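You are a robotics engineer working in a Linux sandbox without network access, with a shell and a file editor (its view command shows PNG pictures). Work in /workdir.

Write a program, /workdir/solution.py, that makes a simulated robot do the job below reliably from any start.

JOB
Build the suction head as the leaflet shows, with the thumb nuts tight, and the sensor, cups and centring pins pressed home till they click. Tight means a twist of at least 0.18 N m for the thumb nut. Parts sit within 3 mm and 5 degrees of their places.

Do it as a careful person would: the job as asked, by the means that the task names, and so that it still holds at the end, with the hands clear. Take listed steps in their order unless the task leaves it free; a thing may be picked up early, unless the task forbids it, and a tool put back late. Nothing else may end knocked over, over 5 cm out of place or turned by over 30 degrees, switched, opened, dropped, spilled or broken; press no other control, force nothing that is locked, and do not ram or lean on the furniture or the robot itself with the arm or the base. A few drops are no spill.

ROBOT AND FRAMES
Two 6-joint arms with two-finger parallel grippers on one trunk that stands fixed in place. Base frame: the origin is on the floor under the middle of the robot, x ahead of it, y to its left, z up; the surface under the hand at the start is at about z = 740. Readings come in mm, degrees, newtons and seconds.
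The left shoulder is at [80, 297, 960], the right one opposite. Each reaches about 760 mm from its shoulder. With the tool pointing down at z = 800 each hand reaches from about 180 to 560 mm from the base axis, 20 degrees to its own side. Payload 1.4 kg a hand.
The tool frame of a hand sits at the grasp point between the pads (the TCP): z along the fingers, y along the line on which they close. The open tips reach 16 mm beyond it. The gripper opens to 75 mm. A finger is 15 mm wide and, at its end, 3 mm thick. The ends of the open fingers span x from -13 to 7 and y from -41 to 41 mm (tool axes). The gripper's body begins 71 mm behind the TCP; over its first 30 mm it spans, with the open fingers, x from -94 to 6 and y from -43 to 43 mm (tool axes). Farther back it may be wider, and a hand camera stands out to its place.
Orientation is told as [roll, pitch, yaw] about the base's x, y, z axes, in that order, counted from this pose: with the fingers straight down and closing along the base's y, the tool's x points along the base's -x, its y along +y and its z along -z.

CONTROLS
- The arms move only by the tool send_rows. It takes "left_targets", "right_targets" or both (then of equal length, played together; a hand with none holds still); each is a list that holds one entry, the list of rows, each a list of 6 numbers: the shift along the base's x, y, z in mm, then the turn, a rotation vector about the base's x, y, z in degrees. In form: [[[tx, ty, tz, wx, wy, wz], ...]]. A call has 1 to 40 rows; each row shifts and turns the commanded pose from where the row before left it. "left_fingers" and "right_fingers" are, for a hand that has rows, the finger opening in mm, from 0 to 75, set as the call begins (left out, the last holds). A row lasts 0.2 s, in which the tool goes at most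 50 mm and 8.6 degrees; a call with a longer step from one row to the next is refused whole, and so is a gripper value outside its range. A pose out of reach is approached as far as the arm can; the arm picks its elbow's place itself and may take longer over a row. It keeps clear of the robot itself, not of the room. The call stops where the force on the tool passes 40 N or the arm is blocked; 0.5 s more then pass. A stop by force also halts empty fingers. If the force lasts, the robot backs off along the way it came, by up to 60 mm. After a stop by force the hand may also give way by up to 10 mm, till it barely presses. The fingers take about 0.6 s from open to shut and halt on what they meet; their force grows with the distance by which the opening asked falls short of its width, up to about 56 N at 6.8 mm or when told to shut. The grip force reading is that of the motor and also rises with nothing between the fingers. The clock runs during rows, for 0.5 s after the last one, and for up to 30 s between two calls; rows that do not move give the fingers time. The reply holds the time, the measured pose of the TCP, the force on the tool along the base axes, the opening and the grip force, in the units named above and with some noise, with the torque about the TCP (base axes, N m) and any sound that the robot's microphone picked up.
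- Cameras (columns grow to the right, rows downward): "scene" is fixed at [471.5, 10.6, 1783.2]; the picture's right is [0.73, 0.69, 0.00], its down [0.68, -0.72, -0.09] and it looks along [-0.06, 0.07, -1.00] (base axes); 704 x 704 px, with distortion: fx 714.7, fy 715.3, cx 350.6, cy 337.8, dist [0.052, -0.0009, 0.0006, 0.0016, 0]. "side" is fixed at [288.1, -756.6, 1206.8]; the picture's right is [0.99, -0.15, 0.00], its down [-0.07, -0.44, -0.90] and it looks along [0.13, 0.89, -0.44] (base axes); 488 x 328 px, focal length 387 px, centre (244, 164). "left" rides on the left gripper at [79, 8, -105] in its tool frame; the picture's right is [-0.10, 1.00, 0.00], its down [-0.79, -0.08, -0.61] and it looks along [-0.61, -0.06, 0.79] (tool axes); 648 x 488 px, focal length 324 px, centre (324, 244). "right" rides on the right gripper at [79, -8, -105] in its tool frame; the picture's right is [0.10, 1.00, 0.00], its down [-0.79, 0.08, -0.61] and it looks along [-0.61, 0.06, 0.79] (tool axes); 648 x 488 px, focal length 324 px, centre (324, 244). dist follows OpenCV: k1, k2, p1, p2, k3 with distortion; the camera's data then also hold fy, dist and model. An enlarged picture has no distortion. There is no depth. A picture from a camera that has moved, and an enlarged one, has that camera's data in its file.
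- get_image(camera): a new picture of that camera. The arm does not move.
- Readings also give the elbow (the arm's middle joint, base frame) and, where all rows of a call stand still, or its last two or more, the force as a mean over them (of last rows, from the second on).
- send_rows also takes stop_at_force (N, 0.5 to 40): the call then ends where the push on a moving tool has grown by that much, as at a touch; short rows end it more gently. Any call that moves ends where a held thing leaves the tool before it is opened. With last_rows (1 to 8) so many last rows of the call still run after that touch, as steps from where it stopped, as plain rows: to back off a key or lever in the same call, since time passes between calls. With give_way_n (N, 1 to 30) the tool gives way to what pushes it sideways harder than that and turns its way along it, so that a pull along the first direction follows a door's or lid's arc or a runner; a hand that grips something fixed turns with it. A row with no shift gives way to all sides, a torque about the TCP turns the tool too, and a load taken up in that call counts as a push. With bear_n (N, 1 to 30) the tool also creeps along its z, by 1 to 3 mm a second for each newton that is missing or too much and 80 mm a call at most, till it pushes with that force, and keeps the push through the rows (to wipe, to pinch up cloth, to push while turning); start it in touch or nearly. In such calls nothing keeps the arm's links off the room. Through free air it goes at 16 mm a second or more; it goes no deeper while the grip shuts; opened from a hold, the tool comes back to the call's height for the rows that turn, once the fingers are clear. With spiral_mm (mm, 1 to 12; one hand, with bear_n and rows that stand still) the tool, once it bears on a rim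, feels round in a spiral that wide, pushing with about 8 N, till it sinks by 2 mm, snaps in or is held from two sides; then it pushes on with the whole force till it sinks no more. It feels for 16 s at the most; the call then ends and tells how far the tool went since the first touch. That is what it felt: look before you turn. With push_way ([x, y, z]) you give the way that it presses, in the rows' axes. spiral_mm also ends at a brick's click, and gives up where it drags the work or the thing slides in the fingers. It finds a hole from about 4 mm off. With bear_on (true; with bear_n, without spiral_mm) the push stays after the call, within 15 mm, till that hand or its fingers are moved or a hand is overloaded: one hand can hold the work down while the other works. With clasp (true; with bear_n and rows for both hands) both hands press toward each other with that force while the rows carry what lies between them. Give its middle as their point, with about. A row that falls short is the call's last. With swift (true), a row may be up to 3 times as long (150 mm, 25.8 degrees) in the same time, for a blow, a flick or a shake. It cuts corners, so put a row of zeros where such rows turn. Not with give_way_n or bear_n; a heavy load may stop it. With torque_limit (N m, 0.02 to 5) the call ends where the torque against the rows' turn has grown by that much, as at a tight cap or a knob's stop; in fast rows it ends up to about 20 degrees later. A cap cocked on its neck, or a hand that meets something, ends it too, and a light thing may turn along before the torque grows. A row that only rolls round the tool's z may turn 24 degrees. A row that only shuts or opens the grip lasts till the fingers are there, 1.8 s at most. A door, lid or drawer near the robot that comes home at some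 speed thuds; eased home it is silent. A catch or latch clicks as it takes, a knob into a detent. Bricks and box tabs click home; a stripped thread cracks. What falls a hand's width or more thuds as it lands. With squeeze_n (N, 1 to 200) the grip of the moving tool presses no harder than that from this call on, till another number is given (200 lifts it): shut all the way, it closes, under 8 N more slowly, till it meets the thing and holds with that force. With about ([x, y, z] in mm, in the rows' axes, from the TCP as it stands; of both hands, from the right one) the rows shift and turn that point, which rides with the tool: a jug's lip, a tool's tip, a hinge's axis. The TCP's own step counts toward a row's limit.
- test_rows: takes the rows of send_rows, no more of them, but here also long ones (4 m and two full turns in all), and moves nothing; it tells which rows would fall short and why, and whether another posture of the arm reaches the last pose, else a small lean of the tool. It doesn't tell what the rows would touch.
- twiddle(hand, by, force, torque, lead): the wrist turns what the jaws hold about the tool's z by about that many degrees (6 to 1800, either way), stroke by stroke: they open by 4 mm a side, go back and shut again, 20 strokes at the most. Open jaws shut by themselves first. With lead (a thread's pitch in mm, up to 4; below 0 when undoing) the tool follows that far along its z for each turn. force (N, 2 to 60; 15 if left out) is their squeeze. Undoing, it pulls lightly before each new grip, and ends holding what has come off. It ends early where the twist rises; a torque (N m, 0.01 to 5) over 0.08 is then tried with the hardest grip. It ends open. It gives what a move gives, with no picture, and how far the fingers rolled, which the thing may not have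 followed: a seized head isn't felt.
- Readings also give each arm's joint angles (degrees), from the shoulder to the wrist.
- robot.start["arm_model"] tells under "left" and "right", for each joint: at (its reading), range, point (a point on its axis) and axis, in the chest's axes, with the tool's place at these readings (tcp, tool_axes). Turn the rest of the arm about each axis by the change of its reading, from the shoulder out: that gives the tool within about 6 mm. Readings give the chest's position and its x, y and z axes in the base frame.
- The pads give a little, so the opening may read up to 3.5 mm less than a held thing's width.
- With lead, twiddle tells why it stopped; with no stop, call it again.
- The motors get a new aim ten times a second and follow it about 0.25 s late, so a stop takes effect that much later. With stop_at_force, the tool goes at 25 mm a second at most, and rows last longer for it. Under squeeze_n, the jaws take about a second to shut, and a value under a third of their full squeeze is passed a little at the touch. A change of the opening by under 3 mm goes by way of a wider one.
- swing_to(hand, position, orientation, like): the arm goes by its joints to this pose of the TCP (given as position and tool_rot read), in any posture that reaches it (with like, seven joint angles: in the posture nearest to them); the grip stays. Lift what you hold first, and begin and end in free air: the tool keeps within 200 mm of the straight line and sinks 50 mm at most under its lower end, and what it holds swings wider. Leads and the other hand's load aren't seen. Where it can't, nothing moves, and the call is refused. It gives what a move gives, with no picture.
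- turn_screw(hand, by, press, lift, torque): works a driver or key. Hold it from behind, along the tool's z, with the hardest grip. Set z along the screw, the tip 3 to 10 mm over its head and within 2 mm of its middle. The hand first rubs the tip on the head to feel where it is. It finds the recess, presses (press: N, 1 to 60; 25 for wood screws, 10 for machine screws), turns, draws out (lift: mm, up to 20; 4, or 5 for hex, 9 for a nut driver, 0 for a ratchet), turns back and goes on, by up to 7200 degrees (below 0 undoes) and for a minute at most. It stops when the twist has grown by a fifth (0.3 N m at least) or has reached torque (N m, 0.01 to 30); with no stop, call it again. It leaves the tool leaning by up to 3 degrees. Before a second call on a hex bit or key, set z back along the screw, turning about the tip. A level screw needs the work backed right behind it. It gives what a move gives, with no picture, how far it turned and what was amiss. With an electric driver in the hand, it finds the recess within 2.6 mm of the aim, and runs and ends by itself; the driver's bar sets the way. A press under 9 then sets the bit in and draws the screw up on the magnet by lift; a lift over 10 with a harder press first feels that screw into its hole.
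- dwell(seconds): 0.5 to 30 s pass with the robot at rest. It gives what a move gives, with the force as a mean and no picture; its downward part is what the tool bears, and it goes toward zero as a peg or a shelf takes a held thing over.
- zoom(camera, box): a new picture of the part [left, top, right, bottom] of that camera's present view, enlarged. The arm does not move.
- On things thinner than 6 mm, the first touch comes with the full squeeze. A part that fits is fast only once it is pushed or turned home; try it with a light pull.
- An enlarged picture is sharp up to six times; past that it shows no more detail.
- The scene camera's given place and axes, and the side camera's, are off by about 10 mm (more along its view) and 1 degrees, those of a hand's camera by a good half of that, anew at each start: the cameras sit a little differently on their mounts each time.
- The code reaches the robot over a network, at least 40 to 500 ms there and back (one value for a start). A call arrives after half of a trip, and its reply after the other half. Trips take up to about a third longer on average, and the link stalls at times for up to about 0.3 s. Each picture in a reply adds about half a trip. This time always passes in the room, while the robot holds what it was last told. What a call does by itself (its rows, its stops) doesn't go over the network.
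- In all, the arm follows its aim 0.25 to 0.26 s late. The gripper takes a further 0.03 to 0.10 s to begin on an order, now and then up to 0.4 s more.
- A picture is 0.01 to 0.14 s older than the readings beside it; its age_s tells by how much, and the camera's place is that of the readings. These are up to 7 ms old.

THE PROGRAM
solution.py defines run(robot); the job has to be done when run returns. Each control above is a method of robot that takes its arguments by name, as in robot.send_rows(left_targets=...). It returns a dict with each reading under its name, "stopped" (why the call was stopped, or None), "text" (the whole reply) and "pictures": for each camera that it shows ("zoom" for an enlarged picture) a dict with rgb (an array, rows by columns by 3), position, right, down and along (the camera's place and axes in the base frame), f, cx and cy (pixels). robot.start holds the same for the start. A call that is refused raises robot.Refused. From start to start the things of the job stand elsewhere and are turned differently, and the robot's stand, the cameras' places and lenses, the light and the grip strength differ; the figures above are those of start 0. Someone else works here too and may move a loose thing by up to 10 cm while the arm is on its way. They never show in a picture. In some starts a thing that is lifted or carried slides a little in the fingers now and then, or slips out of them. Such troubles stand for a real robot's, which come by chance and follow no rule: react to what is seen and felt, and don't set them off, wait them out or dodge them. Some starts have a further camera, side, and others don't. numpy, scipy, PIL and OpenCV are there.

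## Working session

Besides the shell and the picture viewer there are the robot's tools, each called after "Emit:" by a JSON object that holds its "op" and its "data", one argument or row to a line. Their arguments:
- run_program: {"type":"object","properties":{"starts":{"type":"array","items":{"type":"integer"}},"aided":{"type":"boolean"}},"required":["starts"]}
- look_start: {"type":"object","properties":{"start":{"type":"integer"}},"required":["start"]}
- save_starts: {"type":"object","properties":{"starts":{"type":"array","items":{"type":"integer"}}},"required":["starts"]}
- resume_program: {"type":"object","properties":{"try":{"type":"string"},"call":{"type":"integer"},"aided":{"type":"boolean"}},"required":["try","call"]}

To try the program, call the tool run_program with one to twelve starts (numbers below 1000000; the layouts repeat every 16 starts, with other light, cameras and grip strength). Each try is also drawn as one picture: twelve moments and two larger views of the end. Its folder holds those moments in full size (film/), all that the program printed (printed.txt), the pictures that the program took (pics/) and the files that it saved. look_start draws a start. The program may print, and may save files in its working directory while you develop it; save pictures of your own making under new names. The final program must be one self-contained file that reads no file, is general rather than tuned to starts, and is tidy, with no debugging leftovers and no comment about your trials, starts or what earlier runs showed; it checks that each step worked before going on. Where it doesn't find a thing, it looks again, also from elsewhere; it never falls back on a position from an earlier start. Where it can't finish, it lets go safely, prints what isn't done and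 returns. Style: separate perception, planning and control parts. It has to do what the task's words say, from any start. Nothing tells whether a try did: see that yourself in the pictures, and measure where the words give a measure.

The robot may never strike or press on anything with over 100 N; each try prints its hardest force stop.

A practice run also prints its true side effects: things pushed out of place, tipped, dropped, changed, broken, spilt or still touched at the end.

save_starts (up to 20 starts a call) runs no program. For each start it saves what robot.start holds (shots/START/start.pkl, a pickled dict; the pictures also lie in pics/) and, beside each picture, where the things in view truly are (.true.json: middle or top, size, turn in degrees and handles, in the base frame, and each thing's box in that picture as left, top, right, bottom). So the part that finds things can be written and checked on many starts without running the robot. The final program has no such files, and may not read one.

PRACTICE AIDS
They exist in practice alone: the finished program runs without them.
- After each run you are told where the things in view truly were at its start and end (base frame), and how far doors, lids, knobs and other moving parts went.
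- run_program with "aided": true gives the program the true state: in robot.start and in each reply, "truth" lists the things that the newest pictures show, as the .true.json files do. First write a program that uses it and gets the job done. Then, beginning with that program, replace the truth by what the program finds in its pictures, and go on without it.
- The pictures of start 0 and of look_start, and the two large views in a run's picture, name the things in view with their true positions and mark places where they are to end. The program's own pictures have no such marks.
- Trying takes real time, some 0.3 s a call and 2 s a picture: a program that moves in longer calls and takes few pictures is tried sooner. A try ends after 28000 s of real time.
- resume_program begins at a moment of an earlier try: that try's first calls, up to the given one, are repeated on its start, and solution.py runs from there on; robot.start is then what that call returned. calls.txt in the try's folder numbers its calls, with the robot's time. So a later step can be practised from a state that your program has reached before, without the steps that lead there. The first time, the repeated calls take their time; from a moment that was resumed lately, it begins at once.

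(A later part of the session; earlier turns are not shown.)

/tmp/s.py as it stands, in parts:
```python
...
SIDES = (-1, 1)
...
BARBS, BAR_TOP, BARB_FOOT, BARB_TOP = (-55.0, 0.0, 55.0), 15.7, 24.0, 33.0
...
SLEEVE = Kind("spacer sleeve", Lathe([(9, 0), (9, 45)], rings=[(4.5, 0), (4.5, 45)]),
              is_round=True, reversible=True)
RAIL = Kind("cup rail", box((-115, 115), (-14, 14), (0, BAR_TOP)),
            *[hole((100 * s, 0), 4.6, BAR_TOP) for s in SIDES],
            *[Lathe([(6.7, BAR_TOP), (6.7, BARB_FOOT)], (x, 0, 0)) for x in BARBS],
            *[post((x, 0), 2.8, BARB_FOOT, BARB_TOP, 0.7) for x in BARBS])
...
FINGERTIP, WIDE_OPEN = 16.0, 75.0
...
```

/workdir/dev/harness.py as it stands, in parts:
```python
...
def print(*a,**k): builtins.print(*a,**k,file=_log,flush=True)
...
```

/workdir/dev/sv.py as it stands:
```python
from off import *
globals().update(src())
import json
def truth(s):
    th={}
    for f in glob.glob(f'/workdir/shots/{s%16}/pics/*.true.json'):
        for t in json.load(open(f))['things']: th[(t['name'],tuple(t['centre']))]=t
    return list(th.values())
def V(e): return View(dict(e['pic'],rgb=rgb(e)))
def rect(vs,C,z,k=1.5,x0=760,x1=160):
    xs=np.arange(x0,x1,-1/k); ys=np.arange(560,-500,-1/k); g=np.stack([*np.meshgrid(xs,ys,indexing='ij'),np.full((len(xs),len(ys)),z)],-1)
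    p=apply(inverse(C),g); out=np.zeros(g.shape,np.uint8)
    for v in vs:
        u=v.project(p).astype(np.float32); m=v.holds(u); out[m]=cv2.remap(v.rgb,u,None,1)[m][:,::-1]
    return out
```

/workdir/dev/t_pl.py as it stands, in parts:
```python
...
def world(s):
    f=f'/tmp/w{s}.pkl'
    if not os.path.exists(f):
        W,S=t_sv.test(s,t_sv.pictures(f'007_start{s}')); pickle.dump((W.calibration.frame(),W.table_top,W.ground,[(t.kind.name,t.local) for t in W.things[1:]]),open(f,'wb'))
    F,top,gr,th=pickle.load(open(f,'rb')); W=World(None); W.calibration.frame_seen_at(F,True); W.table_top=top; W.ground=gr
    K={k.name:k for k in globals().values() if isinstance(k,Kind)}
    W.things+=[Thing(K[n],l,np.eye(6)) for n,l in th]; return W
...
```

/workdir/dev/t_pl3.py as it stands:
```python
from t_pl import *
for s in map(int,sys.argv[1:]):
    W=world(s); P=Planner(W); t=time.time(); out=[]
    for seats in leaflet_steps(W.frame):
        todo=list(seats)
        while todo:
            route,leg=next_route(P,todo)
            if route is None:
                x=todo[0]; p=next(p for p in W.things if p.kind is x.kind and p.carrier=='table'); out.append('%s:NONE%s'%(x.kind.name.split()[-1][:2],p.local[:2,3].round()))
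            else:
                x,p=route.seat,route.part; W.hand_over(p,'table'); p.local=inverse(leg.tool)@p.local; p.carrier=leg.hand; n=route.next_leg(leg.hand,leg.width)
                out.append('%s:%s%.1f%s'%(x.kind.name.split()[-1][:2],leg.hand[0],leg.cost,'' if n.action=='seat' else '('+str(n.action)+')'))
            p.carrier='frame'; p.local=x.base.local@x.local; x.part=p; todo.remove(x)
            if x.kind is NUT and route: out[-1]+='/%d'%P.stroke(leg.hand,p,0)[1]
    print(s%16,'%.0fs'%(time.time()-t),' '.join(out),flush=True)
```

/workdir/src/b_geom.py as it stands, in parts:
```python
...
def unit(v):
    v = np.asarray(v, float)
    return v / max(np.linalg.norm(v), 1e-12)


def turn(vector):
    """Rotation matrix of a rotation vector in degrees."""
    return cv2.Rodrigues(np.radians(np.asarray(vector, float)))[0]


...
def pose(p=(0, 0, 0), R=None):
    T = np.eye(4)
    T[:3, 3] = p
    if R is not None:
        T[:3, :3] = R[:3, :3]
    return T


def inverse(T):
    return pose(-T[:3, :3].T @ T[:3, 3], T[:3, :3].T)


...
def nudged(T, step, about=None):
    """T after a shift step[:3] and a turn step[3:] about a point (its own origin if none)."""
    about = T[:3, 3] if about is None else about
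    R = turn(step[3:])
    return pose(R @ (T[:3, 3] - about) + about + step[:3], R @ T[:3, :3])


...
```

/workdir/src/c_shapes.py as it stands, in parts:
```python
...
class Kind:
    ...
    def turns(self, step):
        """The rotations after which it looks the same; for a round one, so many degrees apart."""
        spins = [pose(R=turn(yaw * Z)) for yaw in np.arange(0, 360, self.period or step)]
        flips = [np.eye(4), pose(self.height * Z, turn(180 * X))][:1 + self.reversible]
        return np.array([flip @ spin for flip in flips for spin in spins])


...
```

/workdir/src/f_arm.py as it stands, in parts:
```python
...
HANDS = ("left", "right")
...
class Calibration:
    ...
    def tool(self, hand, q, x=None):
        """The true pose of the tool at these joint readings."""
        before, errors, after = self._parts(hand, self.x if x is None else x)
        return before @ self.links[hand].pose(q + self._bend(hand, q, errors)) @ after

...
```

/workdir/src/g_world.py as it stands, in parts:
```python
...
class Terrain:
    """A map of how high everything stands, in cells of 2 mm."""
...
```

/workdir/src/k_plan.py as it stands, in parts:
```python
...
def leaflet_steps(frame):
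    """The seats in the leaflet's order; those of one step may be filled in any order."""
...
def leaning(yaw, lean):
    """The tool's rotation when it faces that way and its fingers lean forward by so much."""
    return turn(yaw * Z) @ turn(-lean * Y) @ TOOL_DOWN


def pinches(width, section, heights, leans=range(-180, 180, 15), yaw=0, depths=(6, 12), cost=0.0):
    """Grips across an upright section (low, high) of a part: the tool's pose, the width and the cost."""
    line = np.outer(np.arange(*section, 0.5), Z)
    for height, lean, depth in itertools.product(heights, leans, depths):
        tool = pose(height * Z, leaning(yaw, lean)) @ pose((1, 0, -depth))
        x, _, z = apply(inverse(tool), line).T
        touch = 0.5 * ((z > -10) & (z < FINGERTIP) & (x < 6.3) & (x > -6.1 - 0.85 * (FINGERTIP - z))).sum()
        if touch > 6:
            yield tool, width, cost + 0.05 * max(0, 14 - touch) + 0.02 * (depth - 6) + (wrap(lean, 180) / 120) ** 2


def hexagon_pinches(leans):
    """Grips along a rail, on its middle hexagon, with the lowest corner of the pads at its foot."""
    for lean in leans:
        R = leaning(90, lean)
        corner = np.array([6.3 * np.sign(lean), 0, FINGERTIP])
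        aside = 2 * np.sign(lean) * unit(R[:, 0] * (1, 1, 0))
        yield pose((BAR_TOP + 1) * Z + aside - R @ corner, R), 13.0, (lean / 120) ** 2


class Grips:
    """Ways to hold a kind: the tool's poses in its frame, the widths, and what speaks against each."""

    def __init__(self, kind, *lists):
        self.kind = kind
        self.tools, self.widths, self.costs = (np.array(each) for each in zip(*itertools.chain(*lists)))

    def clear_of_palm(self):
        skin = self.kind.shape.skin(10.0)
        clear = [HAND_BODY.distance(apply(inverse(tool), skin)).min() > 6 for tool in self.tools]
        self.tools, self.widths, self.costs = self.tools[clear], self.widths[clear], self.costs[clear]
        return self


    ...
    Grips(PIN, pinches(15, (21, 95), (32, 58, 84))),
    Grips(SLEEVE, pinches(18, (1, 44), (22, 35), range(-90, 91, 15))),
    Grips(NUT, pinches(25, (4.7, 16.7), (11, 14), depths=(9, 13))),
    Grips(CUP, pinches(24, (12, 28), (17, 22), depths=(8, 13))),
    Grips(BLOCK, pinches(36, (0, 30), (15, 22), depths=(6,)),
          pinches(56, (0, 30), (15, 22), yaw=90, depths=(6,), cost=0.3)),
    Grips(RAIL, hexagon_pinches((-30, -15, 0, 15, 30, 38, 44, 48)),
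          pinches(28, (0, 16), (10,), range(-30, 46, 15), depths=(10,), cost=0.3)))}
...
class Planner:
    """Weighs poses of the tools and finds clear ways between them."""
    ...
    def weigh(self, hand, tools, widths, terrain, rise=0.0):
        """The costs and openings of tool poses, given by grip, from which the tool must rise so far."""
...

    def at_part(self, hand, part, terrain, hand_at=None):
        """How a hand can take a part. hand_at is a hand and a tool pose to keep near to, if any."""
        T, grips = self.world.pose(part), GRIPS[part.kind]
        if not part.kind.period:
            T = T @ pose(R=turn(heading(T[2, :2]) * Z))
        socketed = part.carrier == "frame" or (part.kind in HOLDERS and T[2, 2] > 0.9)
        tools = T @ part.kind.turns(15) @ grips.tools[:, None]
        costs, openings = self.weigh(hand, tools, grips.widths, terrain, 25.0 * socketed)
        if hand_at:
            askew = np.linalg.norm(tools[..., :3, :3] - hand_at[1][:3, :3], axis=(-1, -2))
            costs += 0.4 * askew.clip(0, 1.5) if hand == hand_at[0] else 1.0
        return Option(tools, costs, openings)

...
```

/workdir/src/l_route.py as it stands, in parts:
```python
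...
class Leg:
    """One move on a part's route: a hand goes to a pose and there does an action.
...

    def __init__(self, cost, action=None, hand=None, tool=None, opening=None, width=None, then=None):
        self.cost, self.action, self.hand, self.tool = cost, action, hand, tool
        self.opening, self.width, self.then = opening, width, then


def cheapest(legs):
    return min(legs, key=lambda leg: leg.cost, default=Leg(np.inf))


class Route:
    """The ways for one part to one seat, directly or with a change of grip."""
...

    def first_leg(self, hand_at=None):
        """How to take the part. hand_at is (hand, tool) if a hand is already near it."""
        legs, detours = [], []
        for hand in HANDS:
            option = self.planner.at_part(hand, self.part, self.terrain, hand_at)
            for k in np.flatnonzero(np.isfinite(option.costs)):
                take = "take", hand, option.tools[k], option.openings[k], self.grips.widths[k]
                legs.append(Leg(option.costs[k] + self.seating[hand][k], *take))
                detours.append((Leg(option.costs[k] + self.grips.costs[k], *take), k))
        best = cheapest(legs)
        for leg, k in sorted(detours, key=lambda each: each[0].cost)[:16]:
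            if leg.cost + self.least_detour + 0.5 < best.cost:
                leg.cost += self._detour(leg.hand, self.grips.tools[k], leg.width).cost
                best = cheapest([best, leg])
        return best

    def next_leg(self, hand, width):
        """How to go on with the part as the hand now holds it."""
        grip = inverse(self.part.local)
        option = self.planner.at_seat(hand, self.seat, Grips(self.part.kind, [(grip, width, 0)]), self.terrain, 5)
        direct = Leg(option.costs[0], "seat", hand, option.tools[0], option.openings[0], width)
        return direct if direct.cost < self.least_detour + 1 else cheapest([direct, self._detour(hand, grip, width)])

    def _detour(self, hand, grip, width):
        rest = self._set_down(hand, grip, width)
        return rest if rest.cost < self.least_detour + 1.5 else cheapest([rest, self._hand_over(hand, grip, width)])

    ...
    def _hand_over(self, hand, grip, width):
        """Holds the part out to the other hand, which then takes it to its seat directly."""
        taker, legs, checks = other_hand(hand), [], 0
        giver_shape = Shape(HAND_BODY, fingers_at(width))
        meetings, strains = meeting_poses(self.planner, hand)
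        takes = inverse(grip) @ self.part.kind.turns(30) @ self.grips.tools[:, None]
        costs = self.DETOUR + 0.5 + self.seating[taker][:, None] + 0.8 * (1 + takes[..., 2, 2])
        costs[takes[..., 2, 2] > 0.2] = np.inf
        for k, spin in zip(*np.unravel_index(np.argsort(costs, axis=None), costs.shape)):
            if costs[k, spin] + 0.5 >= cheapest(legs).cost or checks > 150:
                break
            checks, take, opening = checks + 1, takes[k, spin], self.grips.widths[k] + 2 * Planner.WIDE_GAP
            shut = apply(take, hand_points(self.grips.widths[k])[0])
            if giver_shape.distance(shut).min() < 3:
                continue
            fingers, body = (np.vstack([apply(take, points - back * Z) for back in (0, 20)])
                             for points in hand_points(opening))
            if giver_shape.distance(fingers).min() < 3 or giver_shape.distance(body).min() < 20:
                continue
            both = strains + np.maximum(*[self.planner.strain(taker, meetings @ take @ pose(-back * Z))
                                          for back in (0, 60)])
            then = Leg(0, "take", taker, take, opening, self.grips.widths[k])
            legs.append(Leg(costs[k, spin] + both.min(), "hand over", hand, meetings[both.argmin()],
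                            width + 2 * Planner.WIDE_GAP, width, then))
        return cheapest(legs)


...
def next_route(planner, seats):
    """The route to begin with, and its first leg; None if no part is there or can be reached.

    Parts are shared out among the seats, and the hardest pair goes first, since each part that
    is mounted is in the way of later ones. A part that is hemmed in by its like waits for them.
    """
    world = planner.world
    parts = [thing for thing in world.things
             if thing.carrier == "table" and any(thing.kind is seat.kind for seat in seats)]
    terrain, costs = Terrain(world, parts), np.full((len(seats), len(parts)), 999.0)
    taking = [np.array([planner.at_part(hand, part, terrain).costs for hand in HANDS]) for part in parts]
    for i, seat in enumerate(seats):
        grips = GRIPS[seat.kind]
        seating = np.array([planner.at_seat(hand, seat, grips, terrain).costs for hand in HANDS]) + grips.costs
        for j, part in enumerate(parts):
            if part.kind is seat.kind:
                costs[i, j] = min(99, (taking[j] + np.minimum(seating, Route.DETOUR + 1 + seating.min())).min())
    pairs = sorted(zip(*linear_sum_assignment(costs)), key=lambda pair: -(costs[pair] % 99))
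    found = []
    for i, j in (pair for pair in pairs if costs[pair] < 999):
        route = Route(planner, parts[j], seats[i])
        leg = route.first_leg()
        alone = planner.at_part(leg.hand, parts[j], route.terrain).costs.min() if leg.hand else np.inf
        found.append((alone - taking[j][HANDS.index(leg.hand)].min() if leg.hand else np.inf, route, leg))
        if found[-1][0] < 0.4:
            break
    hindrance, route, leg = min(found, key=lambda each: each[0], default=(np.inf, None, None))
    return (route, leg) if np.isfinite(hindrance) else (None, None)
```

View /workdir/v/a.png

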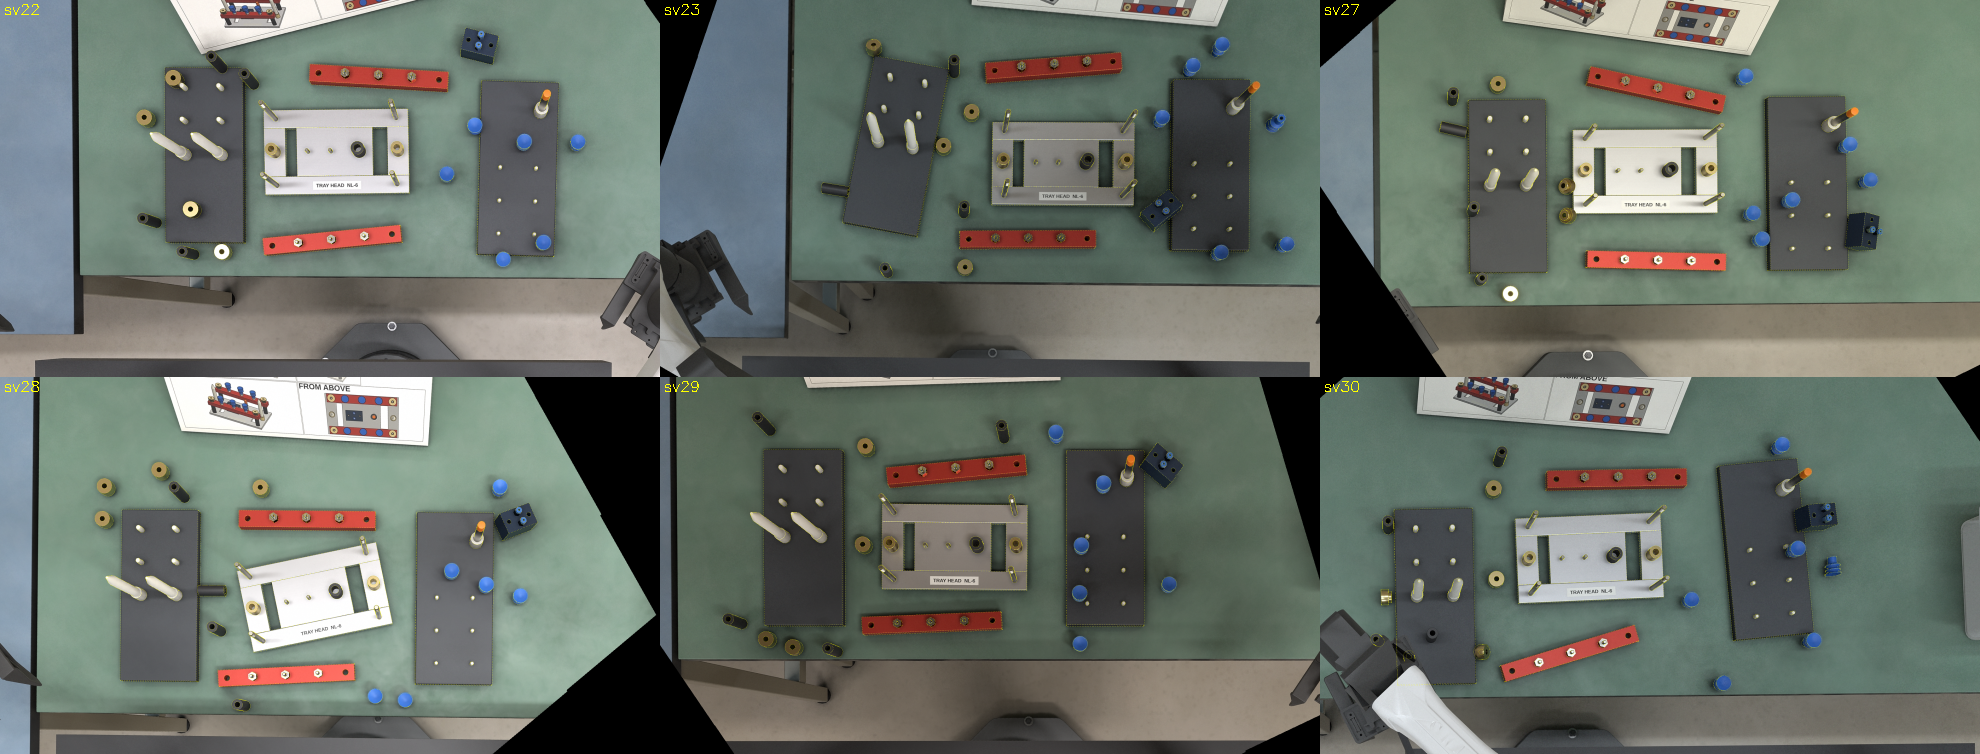

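```bash
cd /workdir/dev && cat > t_pl4.py <<'E'
from t_pl import *
def hexp(x,yaw):
    for t,w,c in hexagon_pinches((-30,-15,0,8,15,22,30,36,42,48)): yield pose((x,0,0),turn(yaw*Z))@t,w,0
def side(x):
    for t,w,c in pinches(28,(0,16),(10,),range(-45,61,15),depths=(10,)): yield pose((x,0,0))@t,w,0
def tilted(gr,a):
    gr=list(gr)
    for s in ((1,-1) if a else (1,)):
        for t,w,c in gr:
            for up in ((0,4,8) if a else (0,)): yield pose(up*Z)@t@pose((0,0,9))@pose(R=turn(s*a*X))@pose((0,0,-9)),w,0
fam={'mid0':lambda:hexp(0,0),'mid60':lambda:[*hexp(0,60),*hexp(0,-60)],'mid30':lambda:[*hexp(0,30),*hexp(0,-30)],
 'end0':lambda:[*hexp(55,0),*hexp(-55,0)],'end30':lambda:[g for x in(55,-55) for y in(30,-30) for g in hexp(x,y)],'end60':lambda:[g for x in(55,-55) for y in(60,-60) for g in hexp(x,y)],
 'side0':lambda:side(0),'side80':lambda:[*side(80),*side(-80)],'side105':lambda:[*side(105),*side(-105)]}
for s in map(int,sys.argv[1:]):
    W=world(s); P=Planner(W); p=max((t for t in W.things if t.kind is RAIL),key=lambda t:t.local[0,3])
    for state in('bare','built'):
        if state=='built':
            for seats in list(itertools.islice(leaflet_steps(W.frame),2)):
                for x in seats:
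                    q=next(t for t in W.things if t.kind is x.kind and t.carrier=='table'); q.carrier='frame'; q.local=x.local
        te=Terrain(W,[p]); out=[]
        for n,f in fam.items():
            r=[]
            for a in (0,12,24):
                g=Grips(RAIL,tilted(f(),a)); tools=W.pose(p)@RAIL.turns(15)@g.tools[:,None]
                c=min((P.weigh(h,tools,g.widths,te)[0]-2*tools[...,2,1]**2).min() for h in HANDS); r.append('%.1f'%c if c<99 else '-')
            out.append(n+' '+'/'.join(r))
        print(s%16,state,' | '.join(out))
E
python3 t_pl4.py 17 19 22 23 24 27 28 29 30
```

```text
1 bare mid0 0.0/0.0/0.0 | mid60 3.2/0.1/0.1 | mid30 0.0/0.0/0.0 | end0 0.0/0.0/0.0 | end30 0.0/0.0/0.0 | end60 0.1/0.0/0.0 | side0 1.1/0.1/5.1 | side80 0.2/0.1/0.5 | side105 0.2/0.3/4.9
1 built mid0 0.8/0.0/0.0 | mid60 3.2/0.1/0.1 | mid30 0.0/0.0/0.0 | end0 0.0/0.0/0.0 | end30 0.3/0.0/0.0 | end60 0.1/0.0/0.0 | side0 1.0/0.2/5.1 | side80 0.2/0.1/0.7 | side105 0.2/0.7/5.0
3 bare mid0 0.1/0.0/0.0 | mid60 4.4/2.2/0.1 | mid30 0.8/0.0/0.0 | end0 0.0/0.0/0.0 | end30 0.0/0.0/0.0 | end60 0.1/0.2/0.0 | side0 -/0.3/0.1 | side80 -/0.4/0.2 | side105 -/0.2/0.3
3 built mid0 1.4/1.4/0.6 | mid60 -/0.3/0.1 | mid30 1.8/0.4/0.0 | end0 2.2/0.6/0.8 | end30 0.4/0.6/0.2 | end60 0.0/0.2/0.1 | side0 -/0.1/0.1 | side80 4.9/0.2/0.2 | side105 -/0.2/0.3
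6 bare mid0 4.8/1.4/2.0 | mid60 -/3.2/0.8 | mid30 1.3/2.7/1.5 | end0 4.8/0.5/0.2 | end30 1.0/0.3/0.4 | end60 1.6/0.3/0.5 | side0 -/7.5/- | side80 -/3.1/0.3 | side105 -/2.4/0.3
6 built mid0 -/1.4/2.0 | mid60 -/3.2/0.8 | mid30 1.3/2.7/3.3 | end0 4.8/0.5/0.2 | end30 1.0/0.3/0.4 | end60 1.6/0.3/1.2 | side0 -/8.2/- | side80 -/3.1/0.3 | side105 -/2.4/0.3
7 bare mid0 1.3/0.8/0.6 | mid60 -/-/5.8 | mid30 4.5/0.8/0.4 | end0 1.0/1.2/1.3 | end30 2.5/0.4/0.5 | end60 -/1.0/0.5 | side0 -/-/2.2 | side80 -/-/1.6 | side105 -/-/1.5
7 built mid0 -/-/- | mid60 -/-/- | mid30 -/-/3.0 | end0 -/6.0/- | end30 -/2.2/4.9 | end60 -/1.0/0.7 | side0 -/-/2.2 | side80 -/-/1.6 | side105 -/-/1.5
8 bare mid0 3.6/0.1/0.0 | mid60 0.1/0.0/0.0 | mid30 0.1/0.0/0.0 | end0 0.1/0.0/0.0 | end30 0.0/0.0/0.0 | end60 0.1/0.0/0.0 | side0 -/1.0/0.1 | side80 0.4/0.4/0.1 | side105 1.1/0.2/0.0
8 built mid0 3.6/-/1.8 | mid60 0.1/0.0/0.0 | mid30 -/0.2/0.4 | end0 4.4/0.2/0.0 | end30 0.1/0.0/0.1 | end60 0.1/0.0/0.0 | side0 -/1.0/0.1 | side80 0.4/0.4/0.1 | side105 1.1/0.2/0.0
11 bare mid0 0.7/0.3/0.3 | mid60 4.6/5.9/1.4 | mid30 -/0.3/0.1 | end0 0.8/0.5/0.2 | end30 1.1/0.2/0.1 | end60 1.3/0.2/0.3 | side0 -/1.2/1.1 | side80 -/-/0.7 | side105 2.1/5.0/0.7
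11 built mid0 -/-/4.2 | mid60 4.8/-/1.4 | mid30 -/2.7/2.9 | end0 3.6/-/0.3 | end30 1.1/0.3/0.5 | end60 1.3/0.2/0.6 | side0 -/1.7/1.1 | side80 -/-/0.7 | side105 2.1/5.0/0.7
12 bare mid0 0.0/0.0/0.0 | mid60 0.8/0.0/0.1 | mid30 0.1/0.0/0.0 | end0 0.2/0.0/0.0 | end30 0.0/0.0/0.0 | end60 0.0/0.0/0.0 | side0 0.4/0.1/0.4 | side80 0.3/0.1/0.1 | side105 0.2/0.1/0.2
12 built mid0 0.3/0.0/0.0 | mid60 1.9/0.0/0.1 | mid30 2.1/0.0/0.0 | end0 0.3/0.1/0.2 | end30 0.2/0.0/0.0 | end60 0.0/0.0/0.0 | side0 0.4/0.1/0.4 | side80 0.1/0.1/0.1 | side105 0.1/0.1/0.2
13 bare mid0 0.2/0.0/0.0 | mid60 -/4.6/0.2 | mid30 0.0/0.0/0.0 | end0 0.4/0.1/0.2 | end30 0.1/0.0/0.1 | end60 0.3/0.0/0.0 | side0 -/0.9/1.6 | side80 -/4.6/0.3 | side105 -/2.8/0.6
13 built mid0 -/1.0/1.3 | mid60 -/4.6/0.2 | mid30 1.2/0.3/3.1 | end0 0.5/0.2/0.2 | end30 0.1/0.0/0.2 | end60 0.3/0.0/0.0 | side0 -/1.7/1.6 | side80 -/4.6/1.0 | side105 -/3.2/0.6
14 bare mid0 0.2/0.0/0.0 | mid60 1.3/0.5/0.1 | mid30 0.0/0.0/0.0 | end0 0.0/0.0/0.0 | end30 0.1/0.0/0.0 | end60 0.2/0.4/0.1 | side0 -/0.3/0.4 | side80 -/0.2/0.2 | side105 -/0.3/0.1
14 built mid0 -/-/3.2 | mid60 1.3/0.5/0.1 | mid30 0.4/0.2/1.5 | end0 0.4/0.2/0.1 | end30 0.7/0.2/0.1 | end60 0.7/0.4/0.1 | side0 -/0.3/0.4 | side80 -/0.2/0.2 | side105 -/0.3/0.1
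```

```bash
cd /workdir && python3 - <<'E'
def sub(f,a,b,n=1):
    s=open(f).read(); assert s.count(a)>=1,(f,a); assert n==0 or s.count(a)==n,(f,a,s.count(a)); open(f,'w').write(s.replace(a,b))
f='/workdir/src/k_plan.py'
sub(f,'''def hexagon_pinches(leans):
    """Grips along a rail, on its middle hexagon, with the lowest corner of the pads at its foot."""
    for lean in leans:
        R = leaning(90, lean)
        corner = np.array([6.3 * np.sign(lean), 0, FINGERTIP])
        aside = 2 * np.sign(lean) * unit(R[:, 0] * (1, 1, 0))
        yield pose((BAR_TOP + 1) * Z + aside - R @ corner, R), 13.0, (lean / 120) ** 2
''','''def hexagon_pinches(leans):
    """Grips on the flats of a rail's hexagons, with the lowest corner of the pads at their foot."""
    for x, yaw, lean in itertools.product(BARBS, (30, 90, 150), leans):
        R = leaning(yaw, lean)
        corner = np.array([6.3 * np.sign(lean), 0, FINGERTIP])
        aside = 2 * np.sign(lean) * unit(R[:, 0] * (1, 1, 0))
        yield (pose((BAR_TOP + 1) * Z + x * X + aside - R @ corner, R), 13.0,
               (lean / 120) ** 2 + 0.3 * (yaw != 90) + 1.5 * (x != 0))
''')
sub(f,'''    """Ways to hold a kind: the tool's poses in its frame, the widths, and what speaks against each."""

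    def __init__(self, kind, *lists):
        self.kind = kind
''','''    """Ways to hold a kind: the tool's poses in its frame, the widths, and what speaks against each.

    slants are the angles by which the fingers may come down askew, to set the part straight as they shut.
    """

    def __init__(self, kind, *lists, slants=(0, 12)):
        self.kind, self.slants = kind, slants
''')
sub(f,"Grips(SLEEVE, pinches(18, (1, 44), (22, 35), range(-90, 91, 15))),","Grips(SLEEVE, pinches(18, (1, 44), (22, 35), range(-90, 91, 15)), slants=(0, 12, 24)),")
sub(f,"depths=(8, 13))),","depths=(8, 13)), slants=(0, 12, 24)),")
sub(f,"hexagon_pinches((-30, -15, 0, 15, 30, 38, 44, 48))","hexagon_pinches((-30, -15, 0, 8, 15, 22, 30, 36, 42, 48))")
sub(f,'''    def at_part(self, hand, part, terrain, hand_at=None):
        """How a hand can take a part. hand_at is a hand and a tool pose to keep near to, if any."""
''','''    def at_part(self, hand, part, terrain, slant=0, hand_at=None):
        """How a hand can take a part. hand_at is a hand and a tool pose to keep near to, if any."""
''')
sub(f,'''        socketed = part.carrier == "frame" or (part.kind in HOLDERS and T[2, 2] > 0.9)
        tools = T @ part.kind.turns(15) @ grips.tools[:, None]
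        costs, openings = self.weigh(hand, tools, grips.widths, terrain, 25.0 * socketed)
''','''        socketed = part.kind in HOLDERS and T[2, 2] > 0.9
        tools = T @ part.kind.turns(15) @ grips.tools[:, None] @ slanted(slant)
        costs, openings = self.weigh(hand, tools, grips.widths + abs(slant) // 6, terrain, 25.0 * socketed)
        costs += abs(slant) * (1 if socketed else 0.04)
''')
sub(f,'''def pinches(''','''def slanted(degrees):
    """The turn of a tool about the middle of its pads that lifts one finger."""
    return nudged(np.eye(4), np.r_[0, 0, 0, degrees * X], 9 * Z)


def pinches(''')
f='/workdir/src/l_route.py'
s=open(f).read(); i=s.index('    def first_leg('); j=s.index('    def next_leg(')
s=s[:i]+'''    def first_leg(self, hand_at=None):
        """How to take the part. hand_at is (hand, tool) if a hand is already near it."""
        best, detours = Leg(np.inf), []
        for slant in sorted({side * slant for slant in self.grips.slants for side in SIDES}, key=abs):
            for hand in HANDS if best.cost > self.least_detour - self.DETOUR + 0.06 * abs(slant) else ():
                option = self.planner.at_part(hand, self.part, self.terrain, slant, hand_at)
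                for k in np.flatnonzero(np.isfinite(option.costs)):
                    take = "take", hand, option.tools[k], option.openings[k], self.grips.widths[k], slant
                    best = cheapest([best, Leg(option.costs[k] + self.seating[hand][k], *take)])
                    detours.append((Leg(option.costs[k] + self.grips.costs[k], *take), k))
        onward = {}
        for leg, k in sorted(detours, key=lambda each: each[0].cost):
            if leg.cost + self.least_detour + 0.5 >= best.cost or len(onward) > (12 if best.hand else 60):
                break
            if (leg.hand, k) not in onward:
                onward[leg.hand, k] = self._detour(leg.hand, self.grips.tools[k], leg.width).cost
            leg.cost += onward[leg.hand, k]
            best = cheapest([best, leg])
        return best

'''+s[j:]
open(f,'w').write(s)
sub(f,"opening=None, width=None, then=None):","opening=None, width=None, slant=0, then=None):")
sub(f,"self.opening, self.width, self.then = opening, width, then","self.opening, self.width, self.slant, self.then = opening, width, slant, then")
sub(f,"WIDE_GAP, width, then))","WIDE_GAP, width, then=then))")
s=open(f).read(); i=s.index('    pairs = sorted(')
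s=s[:i]+'''    found = []
    for i, j in sorted(zip(*linear_sum_assignment(costs)), key=lambda pair: -costs[pair]):
        if costs[i, j] < 999:
            route = Route(planner, parts[j], seats[i])
            now = min(planner.at_part(hand, parts[j], route.terrain).costs.min() for hand in HANDS)
            hindrance = min(now, 99) - min(taking[j].min(), 99)
            leg = route.first_leg() if hindrance < 0.4 else None
            if leg and leg.hand:
                return route, leg
            found += [] if leg else [(hindrance, route)]
    for _, route in sorted(found, key=lambda each: each[0]):
        leg = route.first_leg()
        if leg.hand:
            return route, leg
    return None, None
'''
open(f,'w').write(s)
f='/workdir/dev/t_pl3.py'
sub(f,"inverse(leg.tool)@p.local","inverse(leg.tool@slanted(-leg.slant))@p.local")
sub(f,"""+')'))""","""+')')+('~%d'%leg.slant if leg.slant else '')+('@%d'%inverse(p.local)[0,3] if x.kind is RAIL else ''))""")
E
cd dev; (python3 t_pl3.py 17 19 20 21 22 23 > /tmp/o1 2>&1 & python3 t_pl3.py 24 27 28 29 30 31 > /tmp/o2 2>&1; wait); cat /tmp/o1 /tmp/o2 | sed -E 's/ [a-z]{2}:[lr]0\.[0-9](\/2[01]0)?//g' | cut -c1-400
```

```text
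1 38s bl:r3.1(set down)~12@0@-3 nu:l1.7/100
3 32s ra:r1.5@0@0 nu:l1.5/110/140
4 41s sl:l4.5(hand over) sl:l1.4@0@0 nu:l1.0~12/210
5 35s sl:l9.7(hand over)@0@0/140
6 30s bl:r10.2~12 ra:r3.0~-12@-54@0 nu:l1.9~12/210 nu:r1.4/90 nu:l1.3/100 nu:r1.1/210
7 37s sl:l1.4~12 ra:r5.4~12@-60@0 nu:r5.0~-12/140 nu:l3.8~12/210 nu:l2.8/70 cu:r4.3(hand over)
8 39s@-6@0 nu:l4.6~-12/210
11 47s sl:l4.8(hand over) ra:r3.2@-60@0 nu:l5.6(hand over)~-12/130/120 nu:NONE[471. 164.]
12 38s sl:l10.7(hand over)~24@0@0 nu:l1.0/100
13 33s bl:r1.4 sl:r2.8~24 ra:l2.1@54@0 nu:l5.1/100 nu:l1.6/210
14 32s bl:r2.2 ra:l1.6~-12@1@0 nu:l1.7/100 nu:l1.3/210
15 62s@0@0/150 cu:NONE[ 408. -103.]
```

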